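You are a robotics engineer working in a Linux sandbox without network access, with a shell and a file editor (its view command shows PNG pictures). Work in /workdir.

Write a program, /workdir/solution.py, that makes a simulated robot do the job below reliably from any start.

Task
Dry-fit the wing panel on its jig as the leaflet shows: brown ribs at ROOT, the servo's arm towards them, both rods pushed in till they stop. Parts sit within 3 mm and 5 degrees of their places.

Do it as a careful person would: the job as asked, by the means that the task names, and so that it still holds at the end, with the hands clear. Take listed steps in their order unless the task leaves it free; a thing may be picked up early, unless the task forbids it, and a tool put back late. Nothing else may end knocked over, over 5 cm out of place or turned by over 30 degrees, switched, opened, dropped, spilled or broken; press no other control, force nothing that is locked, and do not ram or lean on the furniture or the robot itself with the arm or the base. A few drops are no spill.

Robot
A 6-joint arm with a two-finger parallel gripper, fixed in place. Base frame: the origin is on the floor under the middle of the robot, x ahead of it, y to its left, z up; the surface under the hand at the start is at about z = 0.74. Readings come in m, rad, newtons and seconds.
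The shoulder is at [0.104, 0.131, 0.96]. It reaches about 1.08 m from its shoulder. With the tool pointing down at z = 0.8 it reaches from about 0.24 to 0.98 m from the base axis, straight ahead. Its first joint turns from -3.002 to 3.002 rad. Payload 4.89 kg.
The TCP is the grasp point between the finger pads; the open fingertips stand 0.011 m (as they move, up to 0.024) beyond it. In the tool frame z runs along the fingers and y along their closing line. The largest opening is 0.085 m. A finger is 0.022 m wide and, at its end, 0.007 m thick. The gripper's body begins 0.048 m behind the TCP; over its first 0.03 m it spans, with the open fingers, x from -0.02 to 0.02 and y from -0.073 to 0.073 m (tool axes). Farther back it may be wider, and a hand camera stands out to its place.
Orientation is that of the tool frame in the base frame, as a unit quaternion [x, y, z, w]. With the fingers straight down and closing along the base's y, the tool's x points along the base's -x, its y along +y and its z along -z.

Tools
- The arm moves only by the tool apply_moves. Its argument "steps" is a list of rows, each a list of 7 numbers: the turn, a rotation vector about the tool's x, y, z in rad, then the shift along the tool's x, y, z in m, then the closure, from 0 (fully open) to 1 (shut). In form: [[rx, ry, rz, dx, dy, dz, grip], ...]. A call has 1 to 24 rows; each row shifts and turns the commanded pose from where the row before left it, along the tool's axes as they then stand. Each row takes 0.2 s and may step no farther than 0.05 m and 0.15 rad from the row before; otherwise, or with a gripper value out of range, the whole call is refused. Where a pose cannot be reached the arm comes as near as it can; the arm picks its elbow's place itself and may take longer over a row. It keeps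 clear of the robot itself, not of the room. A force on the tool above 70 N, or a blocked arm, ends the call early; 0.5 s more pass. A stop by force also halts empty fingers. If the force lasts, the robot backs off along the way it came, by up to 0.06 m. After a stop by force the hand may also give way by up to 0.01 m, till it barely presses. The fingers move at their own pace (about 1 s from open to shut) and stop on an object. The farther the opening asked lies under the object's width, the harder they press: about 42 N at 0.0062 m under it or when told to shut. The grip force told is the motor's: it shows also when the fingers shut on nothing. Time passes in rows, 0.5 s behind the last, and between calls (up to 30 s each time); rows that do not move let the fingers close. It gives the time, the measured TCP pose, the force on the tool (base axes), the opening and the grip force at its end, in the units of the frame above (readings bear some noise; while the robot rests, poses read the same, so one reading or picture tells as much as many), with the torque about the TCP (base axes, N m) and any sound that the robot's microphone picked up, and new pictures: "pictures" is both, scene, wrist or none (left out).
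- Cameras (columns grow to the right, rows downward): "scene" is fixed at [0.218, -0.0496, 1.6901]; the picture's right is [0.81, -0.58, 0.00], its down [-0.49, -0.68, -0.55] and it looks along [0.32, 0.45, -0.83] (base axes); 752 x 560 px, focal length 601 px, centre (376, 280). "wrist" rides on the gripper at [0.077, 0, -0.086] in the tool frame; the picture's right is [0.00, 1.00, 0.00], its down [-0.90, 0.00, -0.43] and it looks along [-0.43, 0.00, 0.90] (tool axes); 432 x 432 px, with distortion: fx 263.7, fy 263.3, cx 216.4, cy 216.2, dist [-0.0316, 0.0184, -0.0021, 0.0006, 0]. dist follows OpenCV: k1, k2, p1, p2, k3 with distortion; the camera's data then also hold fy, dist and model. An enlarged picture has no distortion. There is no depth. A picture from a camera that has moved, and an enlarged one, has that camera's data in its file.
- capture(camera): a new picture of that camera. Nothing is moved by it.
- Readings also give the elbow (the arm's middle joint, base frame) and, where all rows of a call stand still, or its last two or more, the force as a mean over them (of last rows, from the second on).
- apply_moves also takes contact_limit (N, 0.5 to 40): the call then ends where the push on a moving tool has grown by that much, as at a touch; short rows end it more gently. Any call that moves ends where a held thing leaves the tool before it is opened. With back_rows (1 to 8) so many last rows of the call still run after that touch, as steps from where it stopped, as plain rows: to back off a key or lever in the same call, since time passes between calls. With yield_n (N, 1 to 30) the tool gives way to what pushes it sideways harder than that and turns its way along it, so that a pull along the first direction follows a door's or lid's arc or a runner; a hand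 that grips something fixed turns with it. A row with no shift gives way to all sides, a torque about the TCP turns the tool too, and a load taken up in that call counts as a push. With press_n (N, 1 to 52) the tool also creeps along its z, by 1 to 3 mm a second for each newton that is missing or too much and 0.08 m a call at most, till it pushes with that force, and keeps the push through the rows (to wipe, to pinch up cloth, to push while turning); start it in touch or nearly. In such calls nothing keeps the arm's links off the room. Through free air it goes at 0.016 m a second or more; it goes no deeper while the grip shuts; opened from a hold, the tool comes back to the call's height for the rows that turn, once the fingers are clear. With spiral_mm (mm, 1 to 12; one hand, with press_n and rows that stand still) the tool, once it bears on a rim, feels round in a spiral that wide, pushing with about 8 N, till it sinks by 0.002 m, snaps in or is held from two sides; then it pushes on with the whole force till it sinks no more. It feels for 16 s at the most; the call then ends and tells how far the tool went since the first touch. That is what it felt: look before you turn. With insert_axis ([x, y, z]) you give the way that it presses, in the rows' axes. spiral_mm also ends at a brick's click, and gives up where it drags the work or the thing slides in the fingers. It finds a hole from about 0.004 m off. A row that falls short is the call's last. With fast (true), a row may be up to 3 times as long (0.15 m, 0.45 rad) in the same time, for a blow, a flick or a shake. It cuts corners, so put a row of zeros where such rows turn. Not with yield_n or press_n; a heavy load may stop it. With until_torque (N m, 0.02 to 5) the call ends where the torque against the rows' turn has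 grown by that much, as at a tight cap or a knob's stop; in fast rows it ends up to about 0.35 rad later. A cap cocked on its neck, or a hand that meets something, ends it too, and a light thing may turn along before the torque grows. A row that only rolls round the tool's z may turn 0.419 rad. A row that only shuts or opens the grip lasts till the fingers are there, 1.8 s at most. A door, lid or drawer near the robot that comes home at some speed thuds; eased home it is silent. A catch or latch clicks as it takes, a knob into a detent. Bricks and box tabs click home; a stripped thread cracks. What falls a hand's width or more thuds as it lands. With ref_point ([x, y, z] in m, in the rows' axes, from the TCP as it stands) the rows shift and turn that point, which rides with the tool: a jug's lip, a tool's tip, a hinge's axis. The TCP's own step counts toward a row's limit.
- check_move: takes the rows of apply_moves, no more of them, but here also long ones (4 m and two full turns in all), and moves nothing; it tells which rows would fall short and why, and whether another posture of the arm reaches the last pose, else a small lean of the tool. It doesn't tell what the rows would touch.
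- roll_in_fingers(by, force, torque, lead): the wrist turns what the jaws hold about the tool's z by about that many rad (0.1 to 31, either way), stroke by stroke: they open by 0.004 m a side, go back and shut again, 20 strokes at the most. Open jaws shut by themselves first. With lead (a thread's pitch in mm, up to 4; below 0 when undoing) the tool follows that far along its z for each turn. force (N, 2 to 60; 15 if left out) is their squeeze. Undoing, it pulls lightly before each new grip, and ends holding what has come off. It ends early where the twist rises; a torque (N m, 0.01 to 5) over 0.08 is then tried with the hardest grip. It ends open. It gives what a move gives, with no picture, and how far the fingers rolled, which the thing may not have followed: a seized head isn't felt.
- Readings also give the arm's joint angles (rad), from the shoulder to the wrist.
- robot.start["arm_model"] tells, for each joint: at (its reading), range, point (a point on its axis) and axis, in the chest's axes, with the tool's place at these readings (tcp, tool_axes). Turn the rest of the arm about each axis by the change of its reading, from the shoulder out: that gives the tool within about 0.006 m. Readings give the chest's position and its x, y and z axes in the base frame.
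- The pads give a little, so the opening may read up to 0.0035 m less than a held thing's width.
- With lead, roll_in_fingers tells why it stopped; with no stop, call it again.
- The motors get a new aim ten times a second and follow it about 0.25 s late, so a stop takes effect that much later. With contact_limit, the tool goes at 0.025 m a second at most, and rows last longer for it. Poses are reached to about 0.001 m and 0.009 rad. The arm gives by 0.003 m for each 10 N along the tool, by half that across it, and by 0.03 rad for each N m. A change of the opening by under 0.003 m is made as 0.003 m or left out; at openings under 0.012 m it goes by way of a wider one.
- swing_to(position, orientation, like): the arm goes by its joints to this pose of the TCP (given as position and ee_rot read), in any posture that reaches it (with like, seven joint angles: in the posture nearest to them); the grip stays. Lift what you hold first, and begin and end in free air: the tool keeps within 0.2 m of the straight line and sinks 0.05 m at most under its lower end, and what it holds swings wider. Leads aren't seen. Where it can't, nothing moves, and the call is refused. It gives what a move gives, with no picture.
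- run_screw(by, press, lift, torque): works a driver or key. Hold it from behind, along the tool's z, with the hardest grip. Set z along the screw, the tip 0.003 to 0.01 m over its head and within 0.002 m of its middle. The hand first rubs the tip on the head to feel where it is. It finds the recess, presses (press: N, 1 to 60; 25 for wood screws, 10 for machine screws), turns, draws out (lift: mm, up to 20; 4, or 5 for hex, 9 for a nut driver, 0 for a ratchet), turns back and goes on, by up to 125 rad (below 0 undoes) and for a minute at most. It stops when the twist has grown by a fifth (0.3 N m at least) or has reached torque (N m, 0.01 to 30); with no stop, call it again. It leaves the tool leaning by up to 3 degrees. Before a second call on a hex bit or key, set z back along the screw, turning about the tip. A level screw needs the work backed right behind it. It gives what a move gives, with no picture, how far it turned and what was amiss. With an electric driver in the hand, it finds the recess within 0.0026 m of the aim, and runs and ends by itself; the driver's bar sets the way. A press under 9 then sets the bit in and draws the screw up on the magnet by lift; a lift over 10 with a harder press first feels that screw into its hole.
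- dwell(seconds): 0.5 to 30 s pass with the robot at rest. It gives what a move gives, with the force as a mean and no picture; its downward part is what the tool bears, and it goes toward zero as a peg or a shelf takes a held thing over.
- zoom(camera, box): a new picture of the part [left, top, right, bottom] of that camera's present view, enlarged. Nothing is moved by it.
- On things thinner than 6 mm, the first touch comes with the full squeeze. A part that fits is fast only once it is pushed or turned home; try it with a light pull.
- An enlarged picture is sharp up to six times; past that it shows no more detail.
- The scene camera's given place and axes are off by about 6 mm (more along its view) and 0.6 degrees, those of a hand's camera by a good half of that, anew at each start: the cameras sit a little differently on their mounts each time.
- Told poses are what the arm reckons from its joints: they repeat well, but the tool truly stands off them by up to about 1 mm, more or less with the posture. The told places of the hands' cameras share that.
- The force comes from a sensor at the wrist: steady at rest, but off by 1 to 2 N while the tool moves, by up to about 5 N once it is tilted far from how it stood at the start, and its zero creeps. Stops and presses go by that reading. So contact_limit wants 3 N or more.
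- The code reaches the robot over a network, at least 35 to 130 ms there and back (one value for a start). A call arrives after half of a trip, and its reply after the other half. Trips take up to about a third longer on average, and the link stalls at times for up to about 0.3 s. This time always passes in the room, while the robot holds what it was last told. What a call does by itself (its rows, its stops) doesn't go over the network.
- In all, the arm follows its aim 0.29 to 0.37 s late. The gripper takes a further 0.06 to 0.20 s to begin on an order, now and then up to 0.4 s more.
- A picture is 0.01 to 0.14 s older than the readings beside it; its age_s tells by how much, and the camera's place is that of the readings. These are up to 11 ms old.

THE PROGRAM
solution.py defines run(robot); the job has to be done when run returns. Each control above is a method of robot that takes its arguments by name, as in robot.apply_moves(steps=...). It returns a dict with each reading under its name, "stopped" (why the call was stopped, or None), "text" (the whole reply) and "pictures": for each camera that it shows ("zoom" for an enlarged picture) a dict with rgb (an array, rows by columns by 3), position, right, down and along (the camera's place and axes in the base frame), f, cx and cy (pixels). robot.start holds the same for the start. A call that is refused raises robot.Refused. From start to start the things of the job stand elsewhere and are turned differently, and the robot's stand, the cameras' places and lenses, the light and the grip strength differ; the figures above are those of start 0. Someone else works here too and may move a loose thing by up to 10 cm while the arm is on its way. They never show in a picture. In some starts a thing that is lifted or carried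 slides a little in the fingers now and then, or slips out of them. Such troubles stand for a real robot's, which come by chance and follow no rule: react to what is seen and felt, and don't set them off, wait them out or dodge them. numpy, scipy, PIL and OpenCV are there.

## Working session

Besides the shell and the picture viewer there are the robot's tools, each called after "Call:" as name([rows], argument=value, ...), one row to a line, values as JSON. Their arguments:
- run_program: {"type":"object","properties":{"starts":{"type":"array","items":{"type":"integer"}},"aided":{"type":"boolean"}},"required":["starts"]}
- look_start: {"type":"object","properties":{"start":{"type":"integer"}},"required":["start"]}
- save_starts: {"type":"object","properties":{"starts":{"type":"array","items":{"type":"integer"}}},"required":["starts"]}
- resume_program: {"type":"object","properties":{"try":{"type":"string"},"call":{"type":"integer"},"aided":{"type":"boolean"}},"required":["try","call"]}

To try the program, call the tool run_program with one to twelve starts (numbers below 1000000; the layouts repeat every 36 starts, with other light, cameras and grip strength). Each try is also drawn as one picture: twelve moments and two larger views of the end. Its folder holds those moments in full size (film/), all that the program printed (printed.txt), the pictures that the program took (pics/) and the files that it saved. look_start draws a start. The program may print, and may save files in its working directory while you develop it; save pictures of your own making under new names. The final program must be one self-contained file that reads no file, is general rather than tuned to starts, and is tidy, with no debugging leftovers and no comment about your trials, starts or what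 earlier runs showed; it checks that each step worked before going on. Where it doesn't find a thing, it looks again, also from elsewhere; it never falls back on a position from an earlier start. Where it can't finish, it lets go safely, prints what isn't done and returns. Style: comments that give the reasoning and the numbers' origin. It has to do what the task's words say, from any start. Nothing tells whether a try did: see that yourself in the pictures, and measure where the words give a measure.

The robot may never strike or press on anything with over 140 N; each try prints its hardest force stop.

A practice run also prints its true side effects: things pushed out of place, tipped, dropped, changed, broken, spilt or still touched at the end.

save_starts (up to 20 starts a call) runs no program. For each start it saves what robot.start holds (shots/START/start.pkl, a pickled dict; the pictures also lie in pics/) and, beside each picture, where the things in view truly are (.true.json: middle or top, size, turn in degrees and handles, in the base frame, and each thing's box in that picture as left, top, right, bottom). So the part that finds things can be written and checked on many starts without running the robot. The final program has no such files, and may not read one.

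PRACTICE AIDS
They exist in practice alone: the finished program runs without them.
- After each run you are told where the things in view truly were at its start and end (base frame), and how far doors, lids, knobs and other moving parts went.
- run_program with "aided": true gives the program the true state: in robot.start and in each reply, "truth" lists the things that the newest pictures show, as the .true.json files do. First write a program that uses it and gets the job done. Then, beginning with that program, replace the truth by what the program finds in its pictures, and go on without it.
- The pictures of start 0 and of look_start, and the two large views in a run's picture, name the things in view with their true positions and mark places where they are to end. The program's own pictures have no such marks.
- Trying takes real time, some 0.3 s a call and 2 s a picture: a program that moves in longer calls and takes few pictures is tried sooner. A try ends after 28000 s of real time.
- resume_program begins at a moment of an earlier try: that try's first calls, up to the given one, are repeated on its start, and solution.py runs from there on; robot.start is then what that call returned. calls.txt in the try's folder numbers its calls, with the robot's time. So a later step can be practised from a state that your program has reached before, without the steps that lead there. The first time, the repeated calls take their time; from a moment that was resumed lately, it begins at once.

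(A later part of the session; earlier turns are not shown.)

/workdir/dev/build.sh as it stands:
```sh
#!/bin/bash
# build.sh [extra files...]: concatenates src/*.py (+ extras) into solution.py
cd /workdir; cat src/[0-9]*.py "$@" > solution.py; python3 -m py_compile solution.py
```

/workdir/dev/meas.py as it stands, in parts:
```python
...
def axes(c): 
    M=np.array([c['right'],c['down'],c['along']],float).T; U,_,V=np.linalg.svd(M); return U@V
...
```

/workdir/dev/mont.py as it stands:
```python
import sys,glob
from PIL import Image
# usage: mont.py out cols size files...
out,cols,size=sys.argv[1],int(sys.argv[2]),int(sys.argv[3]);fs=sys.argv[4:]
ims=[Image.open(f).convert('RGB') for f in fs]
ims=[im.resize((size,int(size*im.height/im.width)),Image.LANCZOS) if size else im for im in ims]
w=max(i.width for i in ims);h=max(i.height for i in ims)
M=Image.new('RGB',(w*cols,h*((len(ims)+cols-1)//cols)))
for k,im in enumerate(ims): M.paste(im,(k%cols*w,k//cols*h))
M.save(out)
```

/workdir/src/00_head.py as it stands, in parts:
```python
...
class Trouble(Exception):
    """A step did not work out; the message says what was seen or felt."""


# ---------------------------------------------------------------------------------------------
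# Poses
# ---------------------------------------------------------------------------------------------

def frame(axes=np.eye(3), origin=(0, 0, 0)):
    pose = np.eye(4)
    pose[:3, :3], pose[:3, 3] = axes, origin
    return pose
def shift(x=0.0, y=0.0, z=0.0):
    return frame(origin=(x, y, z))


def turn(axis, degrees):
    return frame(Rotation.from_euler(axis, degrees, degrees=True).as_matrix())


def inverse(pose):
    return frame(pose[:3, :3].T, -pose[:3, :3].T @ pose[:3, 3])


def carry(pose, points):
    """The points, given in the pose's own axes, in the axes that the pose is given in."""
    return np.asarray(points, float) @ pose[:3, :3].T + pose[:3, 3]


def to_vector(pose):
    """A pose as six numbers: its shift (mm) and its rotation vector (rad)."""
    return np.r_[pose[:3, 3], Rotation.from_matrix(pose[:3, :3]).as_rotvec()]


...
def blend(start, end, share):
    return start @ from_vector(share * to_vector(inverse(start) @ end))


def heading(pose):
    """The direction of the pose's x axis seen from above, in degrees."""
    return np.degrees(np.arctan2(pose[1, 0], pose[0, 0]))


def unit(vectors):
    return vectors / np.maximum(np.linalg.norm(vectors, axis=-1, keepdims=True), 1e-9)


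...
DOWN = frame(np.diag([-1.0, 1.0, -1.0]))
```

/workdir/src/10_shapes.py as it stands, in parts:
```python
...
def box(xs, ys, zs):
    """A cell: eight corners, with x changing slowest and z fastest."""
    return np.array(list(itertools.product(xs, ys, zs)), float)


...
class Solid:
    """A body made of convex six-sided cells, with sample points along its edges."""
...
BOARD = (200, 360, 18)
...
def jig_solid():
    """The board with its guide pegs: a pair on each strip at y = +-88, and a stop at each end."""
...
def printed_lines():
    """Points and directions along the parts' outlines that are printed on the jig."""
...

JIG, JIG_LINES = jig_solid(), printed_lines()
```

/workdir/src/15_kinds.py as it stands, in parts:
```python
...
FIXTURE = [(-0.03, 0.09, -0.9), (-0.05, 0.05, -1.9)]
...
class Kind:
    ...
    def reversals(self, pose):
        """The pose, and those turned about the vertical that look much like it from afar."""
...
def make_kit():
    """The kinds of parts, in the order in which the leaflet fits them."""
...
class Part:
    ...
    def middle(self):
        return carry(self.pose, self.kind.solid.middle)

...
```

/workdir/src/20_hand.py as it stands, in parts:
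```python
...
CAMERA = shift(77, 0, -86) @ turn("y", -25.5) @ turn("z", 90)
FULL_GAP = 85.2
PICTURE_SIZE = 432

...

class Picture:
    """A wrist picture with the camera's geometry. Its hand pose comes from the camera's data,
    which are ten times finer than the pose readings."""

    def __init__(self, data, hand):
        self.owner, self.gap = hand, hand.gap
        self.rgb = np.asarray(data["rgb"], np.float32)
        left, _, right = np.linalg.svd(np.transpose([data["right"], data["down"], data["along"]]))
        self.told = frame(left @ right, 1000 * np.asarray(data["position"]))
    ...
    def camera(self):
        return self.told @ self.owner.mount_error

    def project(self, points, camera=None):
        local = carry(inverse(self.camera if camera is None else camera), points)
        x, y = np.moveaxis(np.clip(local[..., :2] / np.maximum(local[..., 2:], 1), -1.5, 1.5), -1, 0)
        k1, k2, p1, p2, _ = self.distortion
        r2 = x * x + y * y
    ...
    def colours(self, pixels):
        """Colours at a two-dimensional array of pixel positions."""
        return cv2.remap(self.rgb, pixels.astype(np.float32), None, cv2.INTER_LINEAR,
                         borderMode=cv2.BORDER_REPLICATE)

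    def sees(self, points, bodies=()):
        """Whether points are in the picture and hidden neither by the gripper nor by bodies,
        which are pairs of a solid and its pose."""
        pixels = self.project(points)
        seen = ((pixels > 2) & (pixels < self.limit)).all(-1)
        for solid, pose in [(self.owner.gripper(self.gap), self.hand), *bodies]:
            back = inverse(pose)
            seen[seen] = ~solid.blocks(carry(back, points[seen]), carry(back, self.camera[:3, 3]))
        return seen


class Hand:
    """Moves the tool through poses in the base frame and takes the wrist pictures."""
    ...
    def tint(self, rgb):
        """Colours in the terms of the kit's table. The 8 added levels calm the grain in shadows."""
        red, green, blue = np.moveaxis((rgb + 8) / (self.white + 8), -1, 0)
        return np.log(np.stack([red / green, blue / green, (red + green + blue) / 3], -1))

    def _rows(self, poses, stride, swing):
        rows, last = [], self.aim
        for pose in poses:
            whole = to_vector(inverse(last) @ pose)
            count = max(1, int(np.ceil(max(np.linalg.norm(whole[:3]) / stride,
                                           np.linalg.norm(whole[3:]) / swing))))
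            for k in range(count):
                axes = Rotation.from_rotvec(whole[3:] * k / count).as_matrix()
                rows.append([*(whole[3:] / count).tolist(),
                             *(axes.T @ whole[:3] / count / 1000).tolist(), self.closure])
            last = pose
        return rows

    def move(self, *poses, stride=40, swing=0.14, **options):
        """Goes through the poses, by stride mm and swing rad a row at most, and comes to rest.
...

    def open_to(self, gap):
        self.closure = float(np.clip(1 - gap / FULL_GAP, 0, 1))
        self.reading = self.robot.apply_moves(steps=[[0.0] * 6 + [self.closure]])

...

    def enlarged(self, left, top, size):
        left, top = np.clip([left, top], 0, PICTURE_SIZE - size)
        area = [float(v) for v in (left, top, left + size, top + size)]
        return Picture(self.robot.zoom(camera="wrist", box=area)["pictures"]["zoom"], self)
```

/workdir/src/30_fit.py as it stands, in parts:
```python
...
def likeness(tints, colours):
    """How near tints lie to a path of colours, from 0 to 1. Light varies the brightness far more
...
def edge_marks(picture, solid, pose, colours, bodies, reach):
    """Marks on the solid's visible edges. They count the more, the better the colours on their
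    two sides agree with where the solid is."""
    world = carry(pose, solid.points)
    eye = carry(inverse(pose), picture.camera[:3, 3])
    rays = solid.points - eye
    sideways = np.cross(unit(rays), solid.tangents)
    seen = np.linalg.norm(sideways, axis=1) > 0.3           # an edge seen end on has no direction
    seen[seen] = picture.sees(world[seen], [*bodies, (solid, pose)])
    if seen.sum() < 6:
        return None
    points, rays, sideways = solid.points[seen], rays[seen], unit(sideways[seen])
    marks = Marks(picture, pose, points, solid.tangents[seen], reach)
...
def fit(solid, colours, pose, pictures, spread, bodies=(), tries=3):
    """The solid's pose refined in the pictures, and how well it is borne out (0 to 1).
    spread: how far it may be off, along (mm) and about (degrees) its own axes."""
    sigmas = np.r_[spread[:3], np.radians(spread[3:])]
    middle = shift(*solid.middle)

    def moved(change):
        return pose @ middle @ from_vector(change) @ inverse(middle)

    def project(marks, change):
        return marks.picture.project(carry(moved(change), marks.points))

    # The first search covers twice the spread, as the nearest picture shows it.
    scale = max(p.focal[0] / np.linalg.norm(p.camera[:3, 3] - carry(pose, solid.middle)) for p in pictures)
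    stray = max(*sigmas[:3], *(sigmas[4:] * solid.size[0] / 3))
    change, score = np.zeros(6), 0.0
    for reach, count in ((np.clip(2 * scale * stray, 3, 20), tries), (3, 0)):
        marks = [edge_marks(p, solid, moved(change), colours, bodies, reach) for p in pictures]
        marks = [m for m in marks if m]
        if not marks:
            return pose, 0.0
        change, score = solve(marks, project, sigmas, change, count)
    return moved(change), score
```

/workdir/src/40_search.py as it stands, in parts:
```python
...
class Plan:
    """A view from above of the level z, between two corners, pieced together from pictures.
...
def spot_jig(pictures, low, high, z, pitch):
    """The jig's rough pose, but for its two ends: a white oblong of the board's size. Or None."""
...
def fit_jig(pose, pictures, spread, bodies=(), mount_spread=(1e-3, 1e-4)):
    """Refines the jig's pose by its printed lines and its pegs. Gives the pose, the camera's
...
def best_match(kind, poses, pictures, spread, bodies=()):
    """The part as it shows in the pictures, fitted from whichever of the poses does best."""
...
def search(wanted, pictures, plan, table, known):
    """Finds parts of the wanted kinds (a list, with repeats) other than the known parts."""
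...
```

```bash
cd /workdir && python3 - <<'E'
s=open('src/20_hand.py').read()
s=s.replace('''class Picture:''','''def posture(pose):
    """How many mm the arm could reach beyond this tool pose, and the last joint's angle in
    degrees. The lengths are those of robot.start["arm_model"]."""
    wrist = pose[:3, 3] - 242 * pose[:3, 2] - (60, 0, 960)
    swing = np.arctan2(wrist[1], wrist[0]) - np.arcsin(127 / max(np.hypot(*wrist[:2]), 127))
    sideways = np.array([-np.sin(swing), np.cos(swing), 0])
    forward = unit(np.cross(pose[:3, 2], sideways))
    spare = 817 - np.linalg.norm(wrist - 100 * forward - 127 * sideways)
    return spare, np.degrees(np.arctan2(-forward @ pose[:3, 1], -forward @ pose[:3, 0]))


def reachable(pose, margin=18):
    """The arm stops some 15 mm short of full stretch, and its last joint at 175 degrees."""
    spare, twist = posture(pose)
    return spare > margin and abs(twist) < 168


class Picture:''')
s=s.replace('''    def open_to(self, gap):''','''    def travel(self, target, level):
        """Goes up to the level (a height of the TCP), across and down to the target. On the way
        the wrist turns the way round that its last joint allows."""
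        start, end = [shift(z=max(level - pose[2, 3], 0)) @ pose for pose in (self.aim, target)]
        twists = [posture(pose)[1] for pose in (start, end)]
        plain = [pose @ turn("z", -twist) for pose, twist in zip((start, end), twists)]
        way = [blend(*plain, share) @ turn("z", np.interp(share, (0, 1), twists))
               for share in np.linspace(0, 1, 2 + int(abs(twists[1] - twists[0]) / 50))]
        stop = self.move(*way, target)
        if stop:
            raise Trouble(f"the arm was stopped on its way ({stop})")

    def open_to(self, gap):''')
s=s.replace('''        for pose in poses:
            whole = to_vector(inverse(last) @ pose)
            count = max(1, int(np.ceil(max(np.linalg.norm(whole[:3]) / stride,
                                           np.linalg.norm(whole[3:]) / swing))))''','''        for pose in poses:
            whole = to_vector(inverse(last) @ pose)
            count = int(np.ceil(max(np.linalg.norm(whole[:3]) / stride,
                                    np.linalg.norm(whole[3:]) / swing) - 1e-6))''')
s=s.replace('''    def enlarged(self, left, top, size):
        left, top = np.clip([left, top], 0, PICTURE_SIZE - size)
''','''    def scene(self):
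        return Picture(self.robot.capture(camera="scene")["pictures"]["scene"], self)

    def enlarged(self, middle, size):
        left, top = np.clip(np.subtract(middle, size / 2), 0, PICTURE_SIZE - size)
''')
s=s.replace('''        self.reading = self.robot.apply_moves(steps=[[0.0] * 6 + [self.closure]])''','''        self.reading = self.robot.apply_moves(steps=[[0.0] * 6 + [self.closure]] * 2)''')
s=s.replace('''        return self.told @ self.owner.mount_error
''','''        return self.told @ self.owner.mount_error

    @property
    def eye(self):
        return self.camera[:3, 3]
''')
open('src/20_hand.py','w').write(s)
import re,glob
for f in glob.glob('src/*.py'):
    s=open(f).read()
    s=s.replace('picture.camera[:3, 3]','picture.eye').replace('p.camera[:3, 3]','p.eye').replace('carry(back, self.camera[:3, 3])','carry(back, self.eye)')
    open(f,'w').write(s)
E
cat > src/50_bench.py <<'E'
# ---------------------------------------------------------------------------------------------
# The bench: where the jig, the parts and everything else stand
# ---------------------------------------------------------------------------------------------

STATED_TABLE = 740
# The stretch of bench that belongs to this kit, in the jig's axes.
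WORK_AREA = box((-290, 400), (-560, 490), (0, 0))


def lean(pose, pivot, degrees):
    """The pose, leant towards the robot about the pivot, which brings far things into reach."""
    bearing = shift(*pivot) @ turn("z", np.degrees(np.arctan2(pivot[1], pivot[0])))
    return bearing @ turn("y", -degrees) @ inverse(bearing) @ pose


class Clutter:
    """A height map of what isn't part of the kit: racks, the leaflet, other people's things."""

    def __init__(self, plan, tints, table_tint, table, footprints):
        def solid(mask, width):
            disc = cv2.getStructuringElement(cv2.MORPH_ELLIPSE, [int(width / plan.pitch)] * 2)
            return cv2.morphologyEx(mask.astype(np.uint8), cv2.MORPH_OPEN, disc)

        self.plan, self.table = plan, table
        other = np.linalg.norm(tints[..., :2] - table_tint[:2], axis=2) > 0.14
        dark = likeness(tints, FIXTURE) > 0.5
        tall = (other & ~dark).astype(np.uint8)
        for corners, margin in footprints:
            outline = cv2.convexHull(((corners[:, :2] - plan.low) / plan.pitch).astype(np.int32))
            cv2.fillConvexPoly(tall, outline, 0)
            cv2.polylines(tall, [outline], True, 0, int(2 * margin / plan.pitch))
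        tall = solid(cv2.morphologyEx(tall, cv2.MORPH_CLOSE, np.ones((7, 7))), 16)
        # Racks with their pegs are 18 mm high. Anything else may rise like the leaflet, which
        # leans back by about 0.4 mm for each mm of height.
        slope = cv2.distanceTransform(tall, cv2.DIST_L2, 3) * plan.pitch / 0.35
        self.heights = np.maximum(19 * solid(dark, 10), tall * np.minimum(30 + slope, 275))

    def intrusion(self, points):
        """How deep the points go into the clutter, at most."""
        cells = np.round((points[:, :2] - self.plan.low) / self.plan.pitch).astype(int)
        column, row = np.clip(cells, 0, np.array(self.heights.shape[::-1]) - 1).T
        return max((self.heights[row, column] + self.table - points[:, 2]).max(), 0)


class Bench:
    def __init__(self, hand):
        self.hand, self.parts = hand, []
        self.jig = self.clutter = None

    @property
    def table(self):
        return self.jig[2, 3] - BOARD[2]

    def bodies(self, near, but=None):
        """The solids and poses of the parts that come within 60 mm of the points' box."""
        low, high = near.min(0) - 60, near.max(0) + 60
        boxes = [carry(part.pose, part.kind.solid.extremes) for part in self.parts]
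        return [(part.kind.solid, part.pose) for part, corners in zip(self.parts, boxes)
                if part is not but and (corners.max(0) > low).all() and (corners.min(0) < high).all()]

    def around(self, part, pose=None):
        """What may hide or touch the part."""
        corners = carry(part.pose if pose is None else pose, part.kind.solid.extremes)
        return [(JIG, self.jig), *self.bodies(corners, but=part)]

    def hover(self, pose):
        """Takes the empty hand to a pose from which to look, as near to this one as it reaches."""
        while not reachable(pose, 30) and np.hypot(*pose[:2, 3]) > 500:
            pose = shift(*-10 * unit(pose[:2, 3])) @ pose
        self.hand.travel(pose, STATED_TABLE + 120)

    def find_jig(self):
        """Spots the jig in the scene camera, else in the wrist camera, and then makes sure of it
        from right above. The hand stays over the leaflet's height until the jig is known."""
        hand, level = self.hand, STATED_TABLE + BOARD[2]
        above = turn("z", 0) @ shift(450, 0, STATED_TABLE + 340) @ DOWN
        for bearing in (None, 0, 25, -25, 50, -50):
            if bearing is not None:
                hand.travel(turn("z", bearing) @ above, above[2, 3])
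            for picture in (hand.scene(), hand.picture()):
                rough = spot_jig([picture], (200, -900), (1100, 900), level, 4)
                if rough is None:
                    continue
                hand.travel(shift(*rough[:2, 3] - (30, 0), above[2, 3]) @ DOWN, above[2, 3])
                view = hand.picture()
                rough = spot_jig([view], rough[:2, 3] - 260, rough[:2, 3] + 260, level, 2)
                if rough is None:
                    continue
                views = [view, *[hand.enlarged((x, 140), 216) for x in (130, 302)]]
                rough = fit(BARE_BOARD, [], rough, views, (5, 5, 5, 0.5, 0.5, 1.5))[0]
                # The spars' lines lie off centre, which tells ROOT from TIP.
                self.jig, score = max((fit_jig(rough @ turn("z", way), views, (1, 0.2))
                                       for way in (0, 180)), key=lambda found: found[1])
                debug("jig", to_vector(self.jig), score)
                if score > 0.4:
                    return views
        raise Trouble("the jig is nowhere to be seen")

    def calibrate(self, views):
        """Finds how the camera truly sits on the hand, and the jig to a tenth of a millimetre,
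        from views of the jig with the hand turned and tilted."""
        hand = self.hand
        for x, y, z, yaw, pitch, roll in ((-10, 0, 170, 0, 0, 0), (-30, 0, 110, 0, 25, 0),
                                          (0, -30, 100, 90, -25, 0), (-20, 0, 110, 45, 0, 15),
                                          (0, 30, 100, -90, -25, 0), (0, 20, 110, -90, 20, 0)):
            self.hover(self.jig @ shift(x, y, z) @ turn("z", yaw) @ turn("y", pitch) @ turn("x", roll) @ DOWN)
            views += [hand.picture(), hand.enlarged((216, 130), 216)]
            # Each view adds a turn of the hand, and so shows more of the mounting error.
            self.jig, score = fit_jig(self.jig, views, (2, 0.4), mount_spread=(2, 0.4))
            debug("calibrate", to_vector(self.jig), score, to_vector(hand.mount_error) * [1, 1, 1, 1e3, 1e3, 1e3])
        if score < 0.4:
            raise Trouble("the jig's lines don't agree between the views")
        spots = carry(self.jig, [(x, y, 0) for x in range(-60, 61, 20) for y in range(-132, 133, 44)])
        hand.white = np.median(views[3].colours(views[3].project(spots)[None])[0], 0)

    def survey(self, wanted, area=WORK_AREA):
        """Passes over the area (corners in the jig's axes), and finds parts of the wanted kinds."""
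        hand, pictures = self.hand, []
        first, last = np.clip([area[:, 1].min() + 50, area[:, 1].max() - 80], -510, 410)
        rows = np.linspace(first, last, max(2, 1 + int(np.ceil((last - first) / 135))))
        if np.linalg.norm(hand.aim[:3, 3] - carry(self.jig, (0, first, 0))) > \
                np.linalg.norm(hand.aim[:3, 3] - carry(self.jig, (0, last, 0))):
            rows = rows[::-1]
        hand.open_to(FULL_GAP)
        for y in rows:
            # From 300 mm up, the two upper quarters of the picture cover 620 by 290 mm of bench.
            self.hover(self.jig @ shift(50, y - 50, 282) @ turn("z", -90) @ DOWN)
            pictures += [hand.enlarged((x, 108), 216) for x in (108, 324)]
        corners = carry(self.jig, area)
        plan = Plan(pictures, corners.min(0)[:2], corners.max(0)[:2], self.table + 16, 1.25)
        found = search(wanted, pictures, plan, self.table, self.parts)
        self.parts += found
        if self.clutter is None:
            tints = hand.tint(cv2.GaussianBlur(plan.rgb, (0, 0), 1))
            footprints = [(carry(part.pose, part.kind.solid.extremes), 8) for part in self.parts]
            self.clutter = Clutter(plan, tints, np.median(tints[plan.rgb.any(2)], 0), self.table,
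                                   [(carry(self.jig, JIG.extremes), 12), *footprints])
        return found

    def vantage(self, target, bearing, slant):
        """A hand pose whose camera sees the target, slanting by so many degrees along the bearing:
        the nearest and most upright one that is in reach and clear of everything."""
        gripper = self.hand.gripper(FULL_GAP).points
        for distance, degrees in itertools.product((210, 260, 320), range(0, 46, 5)):
            eye = shift(*target) @ turn("z", bearing) @ turn("y", -slant) @ shift(z=distance)
            pose = shift(*eye[:3, 3]) @ turn("z", bearing) @ DOWN @ shift(*-CAMERA[:3, 3])
            pose = lean(pose, target, degrees)
            points = carry(pose, gripper)
            if (reachable(pose, 25) and points[:, 2].min() > self.table + 70
                    and not self.clutter.intrusion(points - (0, 0, 40))):
                return distance + 3 * degrees, pose
        return np.inf, None

    def inspect(self, part):
        """Two close pictures of the part, taken across its length at different slants."""
        hand, options = self.hand, []
        for side in (-90, 90):
            costs, poses = zip(*[self.vantage(part.middle, heading(part.pose) + side, slant)
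                                 for slant in (28, -6)])
            if np.isfinite(sum(costs)):
                options.append((sum(costs) + 0.2 * abs(posture(poses[0])[1]), poses))
        if not options:
            raise Trouble(f"the {part.kind.name} is out of reach")
        hand.open_to(FULL_GAP)
        pictures = []
        for pose in min(options, key=lambda option: option[0])[1]:
            hand.travel(pose, self.table + 110)
            pictures += self.close_ups(part)
        return pictures

    def close_ups(self, part):
        """Enlarged pictures that between them show the whole part."""
        corners = carry(inverse(self.hand.pose @ CAMERA), carry(part.pose, part.kind.solid.extremes))
        pixels = PICTURE_SIZE / 2 + FOCAL_LENGTH * corners[:, :2] / corners[:, 2:]
        low, high = np.clip([pixels.min(0) - 20, pixels.max(0) + 20], 0, PICTURE_SIZE)
        count = 1 + int(high[0] - low[0] > 260)
        size = max((high[0] - low[0]) / count, high[1] - low[1], PICTURE_SIZE / 5)
        return [self.hand.enlarged((x, (low[1] + high[1]) / 2), size)
                for x in np.linspace(low[0], high[0], 2 * count + 1)[1::2]]

    def confirm(self, part):
        """Looks closely at a loose part and settles its pose and which way round it lies."""
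        pictures, kind = self.inspect(part), part.kind
        match = best_match(kind, kind.reversals(part.pose), pictures, (3, 1.5, 3, 3, 2, 1), self.around(part))
        if not match.sure:
            raise Lost(part, "is not where it was")
        match = best_match(kind, [match.pose], pictures, (1, 1, 1, 3, 1, 1), self.around(part))
        part.pose, part.edges, part.colour = match.pose, match.edges, match.colour


E
python3 - <<'E'
s=open('/workdir/src/10_shapes.py').read()
s=s.replace("JIG, JIG_LINES = jig_solid(), printed_lines()","JIG, JIG_LINES = jig_solid(), printed_lines()\nBARE_BOARD = Solid(JIG.cells[:1], 8)")
open('/workdir/src/10_shapes.py','w').write(s)
s=open('/workdir/src/20_hand.py').read()
s=s.replace("PICTURE_SIZE = 432","PICTURE_SIZE, FOCAL_LENGTH = 432, 264")
open('/workdir/src/20_hand.py','w').write(s)
s=open('/workdir/src/00_head.py').read()
s=s.replace('''seen or felt."""
''','''seen or felt."""


class Lost(Trouble):
    """A part has to be looked for again."""

    def __init__(self, part, what):
        super().__init__(f"the {part.kind.name} {what}")
        self.part = part
''')
open('/workdir/src/00_head.py','w').write(s)
E
cat > dev/dbg.py <<'E'
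import pickle,time,os
np.set_printoptions(precision=2,suppress=True,linewidth=200)
def debug(*a):
    with open('log.txt','a') as f: print(*[('%.2f'%x if isinstance(x,float) else x) for x in a],file=f)
class Counting:
    def __init__(s,r): s.r=r; s.n=0; s.start=r.start; s.Refused=r.Refused
    def __getattr__(s,k):
        f=getattr(s.r,k)
        def g(**a):
            s.n+=1; return f(**a)
        return g
def dump(bench,name):
    h=bench.hand; r=h.robot; h.robot=None; rd=h.reading; h.reading={k:v for k,v in rd.items() if k!='pictures'}
    pickle.dump(dict(jig=bench.jig,mount=h.mount_error,white=h.white,aim=h.aim,closure=h.closure,
        clutter=dict(bench.clutter.__dict__,plan=dict(bench.clutter.plan.__dict__,rgb=bench.clutter.plan.rgb.astype(np.uint8))),
        parts=[(p.kind.name,p.pose,p.edges,p.colour,p.place) for p in bench.parts]),open(name,'wb'))
    h.robot=r; h.reading=rd
E
cat > dev/t_look.py <<'E'
def run(robot):
    robot=Counting(robot); t0=time.time()
    hand=Hand(robot); b=Bench(hand); kit=make_kit()
    b.calibrate(b.find_jig()); debug('white',hand.white,robot.n,time.time()-t0)
    b.survey([k for k in kit for _ in k.places]); debug('survey',robot.n,time.time()-t0)
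    cv2.imwrite('plan.png',np.hstack([b.clutter.plan.rgb[...,::-1],np.dstack([np.clip(b.clutter.heights*2,0,255)]*3)]).astype(np.uint8))
    dump(b,'state.pkl')
    for p in sorted(b.parts,key=lambda p:p.middle[1]):
        T=p.pose; n=robot.n
        try: b.confirm(p)
        except Trouble as t: debug(t)
        debug('PART',n,p.kind.name,p.middle,heading(p.pose),p.edges,p.colour,to_vector(inverse(T)@p.pose)*[1,1,1,57,57,57])
    dump(b,'state2.pkl'); debug(robot.n,time.time()-t0)
E
dev/build.sh dev/dbg.py dev/t_look.py; cd dev; python3 - <<'E'
from off import *
print(posture(DOWN@shift()*1+np.array([[0,0,0,619.4],[0,0,0,-45.6],[0,0,0,1012],[0,0,0,0]])), np.degrees(-0.326))
T=shift(600,300,900)@turn('z',-90)@DOWN; print(posture(T),posture(T@turn('z',10)))
E
```

```text
(np.float64(282.23358657472045), np.float64(17.738278472294105)) -18.67842412126484
(np.float64(280.6357535001082), np.float64(-107.19063270138103)) (np.float64(280.6357535001082), np.float64(-117.19063270138102))
```

Call:
run_program(starts=[36])

```text
start 36: the program crashed; ended at 13 s after 14 calls; force stops 0; side effects: none; picture: runs/011_start36/film.png
truly, at the start (base frame, m): tip plate middle [0.569, 0.722, 0.766], turned -90.0 degrees; pale rib middle [0.569, 0.867, 0.762], turned -90.0 degrees; pale rib middle [0.569, 0.838, 0.762], turned -90.0 degrees; pale rib middle [0.569, 0.78, 0.762], turned -90.0 degrees; pale rib middle [0.569, 0.751, 0.762], turned -90.0 degrees; pale rib middle [0.569, 0.664, 0.762], turned -90.0 degrees; root rib middle [0.569, 0.809, 0.762], turned -90.0 degrees; root rib middle [0.569, 0.693, 0.762], turned -90.0 degrees; slotted spar middle [0.583, 0.221, 0.742], turned -9.0 degrees; slotted spar middle [0.704, 0.074, 0.756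], turned -1.0 degrees; leading edge strip middle [0.644, 0.136, 0.76], turned 0.0 degrees; trailing edge strip middle [0.644, 0.105, 0.758], turned 0.0 degrees; top spar middle [0.563, -0.032, 0.743], turned -173.0 degrees; top spar middle [0.644, 0.043, 0.755], turned 0.0 degrees; wing joiner rod middle [0.717, 0.325, 0.764], turned -90.0 degrees; locating rod middle [0.751, 0.325, 0.763], turned -90.0 degrees
truly, at the end (base frame, m): tip plate middle [0.569, 0.722, 0.766], turned -90.0 degrees; pale rib middle [0.569, 0.867, 0.762], turned -90.0 degrees; pale rib middle [0.569, 0.838, 0.762], turned -90.0 degrees; pale rib middle [0.569, 0.78, 0.762], turned -90.0 degrees; pale rib middle [0.569, 0.751, 0.762], turned -90.0 degrees; pale rib middle [0.569, 0.664, 0.762], turned -90.0 degrees; root rib middle [0.569, 0.809, 0.762], turned -90.0 degrees; root rib middle [0.569, 0.693, 0.762], turned -90.0 degrees; slotted spar middle [0.583, 0.221, 0.742], turned -9.0 degrees; slotted spar middle [0.704, 0.074, 0.756], turned -1.0 degrees; leading edge strip middle [0.644, 0.136, 0.76], turned 0.0 degrees; trailing edge strip middle [0.644, 0.105, 0.758], turned 0.0 degrees; top spar middle [0.563, -0.032, 0.743], turned -173.0 degrees; top spar middle [0.644, 0.043, 0.755], turned 0.0 degrees; wing joiner rod middle [0.717, 0.325, 0.764], turned -90.0 degrees; locating rod middle [0.751, 0.325, 0.763], turned -90.0 degrees
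Traceback (most recent call last):
  File "solution.py", line 1118, in run
    b.calibrate(b.find_jig()); debug('white',hand.white,robot.n,time.time()-t0)
    ~~~~~~~~~~~^^^^^^^^^^^^^^
  File "solution.py", line 1013, in calibrate
    self.hover(self.jig @ shift(x, y, z) @ turn("z", yaw) @ turn("y", pitch) @ turn("x", roll) @ DOWN)
    ~~~~~~~~~~^^^^^^^^^^^^^^^^^^^^^^^^^^^^^^^^^^^^^^^^^^^^^^^^^^^^^^^^^^^^^^^^^^^^^^^^^^^^^^^^^^^^^^^^
  File "solution.py", line 977, in hover
    self.hand.travel(pose, STATED_TABLE + 120)
    ~~~~~~~~~~~~~~~~^^^^^^^^^^^^^^^^^^^^^^^^^^
  File "solution.py", line 566, in travel
    raise Trouble(f"the arm was stopped on its way ({stop})")
<run_path>.Trouble: the arm was stopped on its way (out of reach)
```

```bash
cd /workdir && sed -i 's/np.arctan2(-forward @ pose\[:3, 1\], -forward @ pose\[:3, 0\])/np.arctan2(forward @ pose[:3, 1], -forward @ pose[:3, 0])/' src/20_hand.py && dev/build.sh dev/dbg.py dev/t_look.py; cat runs/011_start36/log.txt; wc -l solution.py
```

```text
jig [576.82 424.49 754.36  -0.    -0.     0.  ] 0.61
calibrate [576.46 425.62 754.19   0.     0.     0.  ] 0.67 [-1.13  0.41 -0.01  1.84  5.    1.59]
calibrate [575.23 425.61 756.97   0.     0.     0.  ] 0.68 [-1.17  0.58 -3.05  2.09  5.28  0.34]
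1127 solution.py
```

Call:
run_program(starts=[36])

```text
start 36: the program ran to its end; ended at 165 s after 153 calls; force stops 0; side effects: none; picture: runs/012_start36/film.png
truly, at the start (base frame, m): tip plate middle [0.569, 0.722, 0.766], turned -90.0 degrees; pale rib middle [0.569, 0.867, 0.762], turned -90.0 degrees; pale rib middle [0.569, 0.838, 0.762], turned -90.0 degrees; pale rib middle [0.569, 0.78, 0.762], turned -90.0 degrees; pale rib middle [0.569, 0.751, 0.762], turned -90.0 degrees; pale rib middle [0.569, 0.664, 0.762], turned -90.0 degrees; root rib middle [0.569, 0.809, 0.762], turned -90.0 degrees; root rib middle [0.569, 0.693, 0.762], turned -90.0 degrees; slotted spar middle [0.583, 0.221, 0.742], turned -9.0 degrees; slotted spar middle [0.704, 0.074, 0.756], turned -1.0 degrees; leading edge strip middle [0.644, 0.136, 0.76], turned 0.0 degrees; trailing edge strip middle [0.644, 0.105, 0.758], turned 0.0 degrees; top spar middle [0.563, -0.032, 0.743], turned -173.0 degrees; top spar middle [0.644, 0.043, 0.755], turned 0.0 degrees; wing joiner rod middle [0.717, 0.325, 0.764], turned -90.0 degrees; locating rod middle [0.751, 0.325, 0.763], turned -90.0 degrees
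truly, at the end (base frame, m): tip plate middle [0.569, 0.722, 0.766], turned -90.0 degrees; pale rib middle [0.569, 0.867, 0.762], turned -90.0 degrees; pale rib middle [0.569, 0.838, 0.762], turned -90.0 degrees; pale rib middle [0.569, 0.78, 0.762], turned -90.0 degrees; pale rib middle [0.569, 0.751, 0.762], turned -90.0 degrees; pale rib middle [0.569, 0.664, 0.762], turned -90.0 degrees; root rib middle [0.569, 0.809, 0.762], turned -90.0 degrees; root rib middle [0.569, 0.693, 0.762], turned -90.0 degrees; slotted spar middle [0.583, 0.221, 0.742], turned -9.0 degrees; slotted spar middle [0.704, 0.074, 0.756], turned -1.0 degrees; leading edge strip middle [0.644, 0.136, 0.76], turned 0.0 degrees; trailing edge strip middle [0.644, 0.105, 0.758], turned 0.0 degrees; top spar middle [0.563, -0.032, 0.743], turned -173.0 degrees; top spar middle [0.644, 0.043, 0.755], turned 0.0 degrees; wing joiner rod middle [0.717, 0.325, 0.764], turned -90.0 degrees; flat wing servo middle [0.738, 0.598, 0.753], turned -100.0 degrees
```

```bash
cd /workdir && grep -v '^bar' runs/012_start36/log.txt | cut -c1-170 | awk '/^survey/{f=1} f||!/^match/'; tail -3 runs/012_start36/calls.txt | cut -c1-200; python3 dev/mont.py /tmp/m1.png 1 1100 runs/012_start36/plan.png
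```

```text
jig [576.78 424.5  754.05  -0.    -0.     0.  ] 0.60
calibrate [576.51 425.57 754.04   0.     0.     0.  ] 0.67 [-1.07  0.25  0.09  1.2   4.76  1.48]
calibrate [575.27 425.54 756.89   0.     0.     0.  ] 0.67 [-1.1   0.41 -3.01  1.37  4.89  0.64]
calibrate [574.33 426.71 756.85   0.     0.     0.  ] 0.59 [ 0.03 -0.48 -3.25  1.43  5.15  0.29]
calibrate [574.4  430.35 757.18   0.     0.     0.  ] 0.69 [ 3.6  -0.34 -3.58  1.22  5.27  0.33]
calibrate [574.58 430.06 757.74  -0.     0.     0.  ] 0.69 [ 3.57 -0.25 -4.05  0.44  4.37  1.4 ]
calibrate [574.58 430.05 757.72  -0.     0.     0.  ] 0.70 [ 3.6  -0.26 -4.04  0.42  4.18  1.65]
white [197.82 186.7  151.24] 24 23.04
survey 49 50.44
match top spar 0.67/0.90
match top spar 0.68/0.90
PART 49 top spar [562.92 -31.42 742.69] 7.24 0.68 0.89936036 [ 0.5  -0.23 -0.23 -7.05  0.18  0.  ]
match top spar 0.64/0.89
match top spar 0.64/0.89
PART 57 top spar [643.86  43.42 754.61] 0.12 0.64 0.891117 [-0.05  0.96 -0.2   6.98 -0.15  0.03]
match slotted spar 0.49/0.87
match slotted spar 0.49/0.87
PART 65 slotted spar [703.41  73.99 755.25] 179.53 0.49 0.866615 [ 0.11  0.22 -0.45  0.08  0.08 -0.01]
match trailing edge strip 0.57/0.97 0.29/0.97
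match trailing edge strip 0.57/0.97
PART 72 trailing edge strip [643.6  105.53 758.12] -179.88 0.57 0.97238016 [ 0.11 -0.59  0.13 -1.76  0.09  0.01]
match leading edge strip 0.46/0.97 0.22/0.96
match leading edge strip 0.46/0.97
PART 79 leading edge strip [643.74 136.29 759.95] 0.11 0.46 0.9695664 [ 0.13  0.25  0.1   0.42  0.11 -0.01]
match slotted spar 0.62/0.98 0.35/0.87
match slotted spar 0.62/0.98
PART 87 slotted spar [583.06 221.55 742.2 ] 171.12 0.62 0.97813 [-0.22 -0.36  0.55  0.69  0.01  0.41]
match black rod 0.34/0.96
match black rod 0.34/0.96
PART 94 black rod [716.55 325.49 762.23] 90.29 0.34 0.96391684 [ 0.75  0.93  0.61 -0.81  1.88 -0.07]
match steel rod 0.37/0.85
match steel rod 0.36/0.86
PART 99 steel rod [751.82 325.55 761.08] 89.58 0.36 0.8556228 [-0.57 -0.43 -5.91  1.35  3.14 -1.29]
match servo tray 0.43/0.98
match servo tray 0.43/0.98
PART 105 servo tray [738.64 500.26 758.05] 0.09 0.43 0.9771817 [ 0.01  0.5  -0.46 -0.89 -0.53 -0.01]
match servo 0.31/0.81 0.13/0.14 0.25/0.01 0.16/0.01
match servo 0.32/0.81
PART 110 servo [737.04 598.36 751.65] -99.63 0.32 0.8095641 [-0.45 -0.04 -0.06  0.92  0.55  0.38]
match pale rib 0.39/0.70 0.14/0.55
match pale rib 0.39/0.70
PART 116 pale rib [568.59 663.37 761.63] 0.11 0.39 0.6961994 [ 0.2   0.47  0.45  0.28 -0.1  -0.04]
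match tip plate 0.47/0.66 0.41/0.65
match tip plate 0.47/0.66
PART 123 tip plate [568.68 721.54 766.02] 0.08 0.47 0.6579949 [ 0.49 -0.17 -0.7  -0.9  -0.15  0.05]
match pale rib 0.52/0.90 0.23/0.82
match pale rib 0.52/0.90
PART 129 pale rib [568.51 750.47 761.23] 0.08 0.52 0.9011635 [ 0.31  0.05  0.42 -0.42 -0.01  0.01]
match brown rib 0.38/0.51 0.18/0.51
match brown rib 0.38/0.51
PART 135 brown rib [568.86 779.79 761.91] 0.14 0.38 0.51310265 [ 0.76  0.53  1.11  0.09 -0.08 -0.02]
match brown rib 0.58/0.97 0.27/0.92
match brown rib 0.57/0.97
PART 141 brown rib [568.68 808.46 761.21] 0.15 0.57 0.9694714 [ 0.74  0.04  0.29 -0.33  0.35  0.05]
match pale rib 0.49/0.84 0.21/0.83
match pale rib 0.49/0.83
PART 147 pale rib [568.51 837.55 761.16] 0.14 0.49 0.83489984 [0.63 0.29 0.25 0.22 0.12 0.02]
153 140.94
151 165.1 s apply_moves
152 165.2 s zoom
153 165.2 s zoom
```

View /tmp/m1.png

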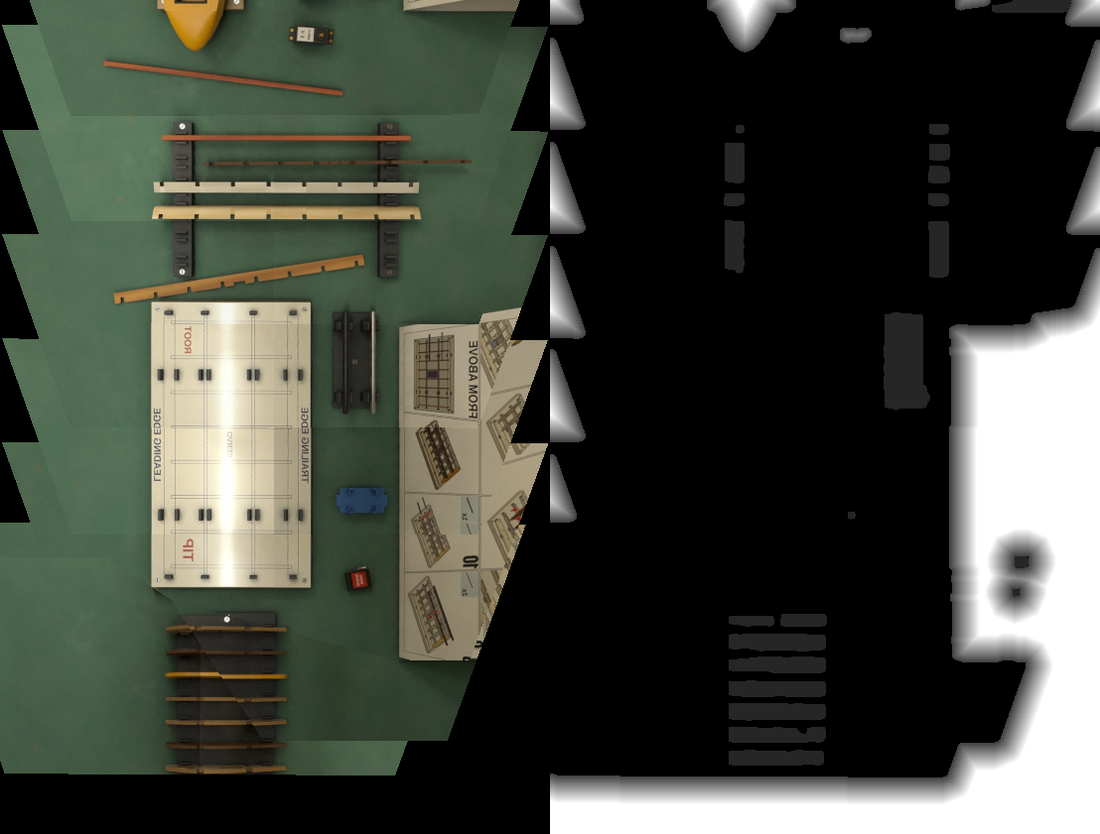

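```bash
cd /workdir && awk '/^survey/{exit} /rib/' runs/012_start36/log.txt | grep -v '(90' | paste - - | cut -c1-150 | head -14; cd runs/012_start36/pics; python3 ../../../dev/mont.py /tmp/m1.png 4 0 $(ls *zoom.png | sed -n '21,24p') $(ls *zoom.png | tail -24 | head -16)
```

```text
bar brown rib (0,) 0.87 [568. 751.   0.]	match brown rib 0.57/0.84 0.49/0.79
bar brown rib (0,) 0.84 [568. 780.   0.]	match brown rib 0.50/0.80 0.34/0.75
bar brown rib (0,) 0.80 [568. 810.   0.]	match brown rib 0.48/0.85 0.33/0.78
bar brown rib (0,) 0.78 [568. 662.   0.]	match brown rib 0.47/0.78 0.30/0.80
bar brown rib (0,) 0.67 [568. 692.   0.]	match brown rib 0.44/0.81 0.32/0.75
bar pale rib (0,) 0.88 [568. 780.   0.]	match pale rib 0.48/0.78 0.34/0.81
bar pale rib (0,) 0.87 [568. 751.   0.]	match pale rib 0.57/0.89 0.51/0.91
bar pale rib (0,) 0.85 [568. 662.   0.]	match pale rib 0.46/0.79 0.30/0.80
bar pale rib (0,) 0.49 [568. 840.   0.]	match pale rib 0.44/0.70 0.21/0.72
bar pale rib (0,) 0.31 [568. 810.   0.]	match pale rib 0.22/0.29 0.15/0.32
bar pale rib (0,) 0.27 [565. 717.   0.]	match pale rib 0.20/0.10 0.17/0.04
bar pale rib (0,) 0.24 [659. 838.   0.]	match pale rib 0.04/0.01 0.05/0.01
bar pale rib (0,) 0.24 [669. 752.   2.]	match pale rib 0.17/0.01 0.14/0.01
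match pale rib 0.20/0.40 0.21/0.42 0.22/0.43 0.22/0.45	match pale rib 0.25/0.52 0.17/0.47 0.20/0.44 0.26/0.53
```

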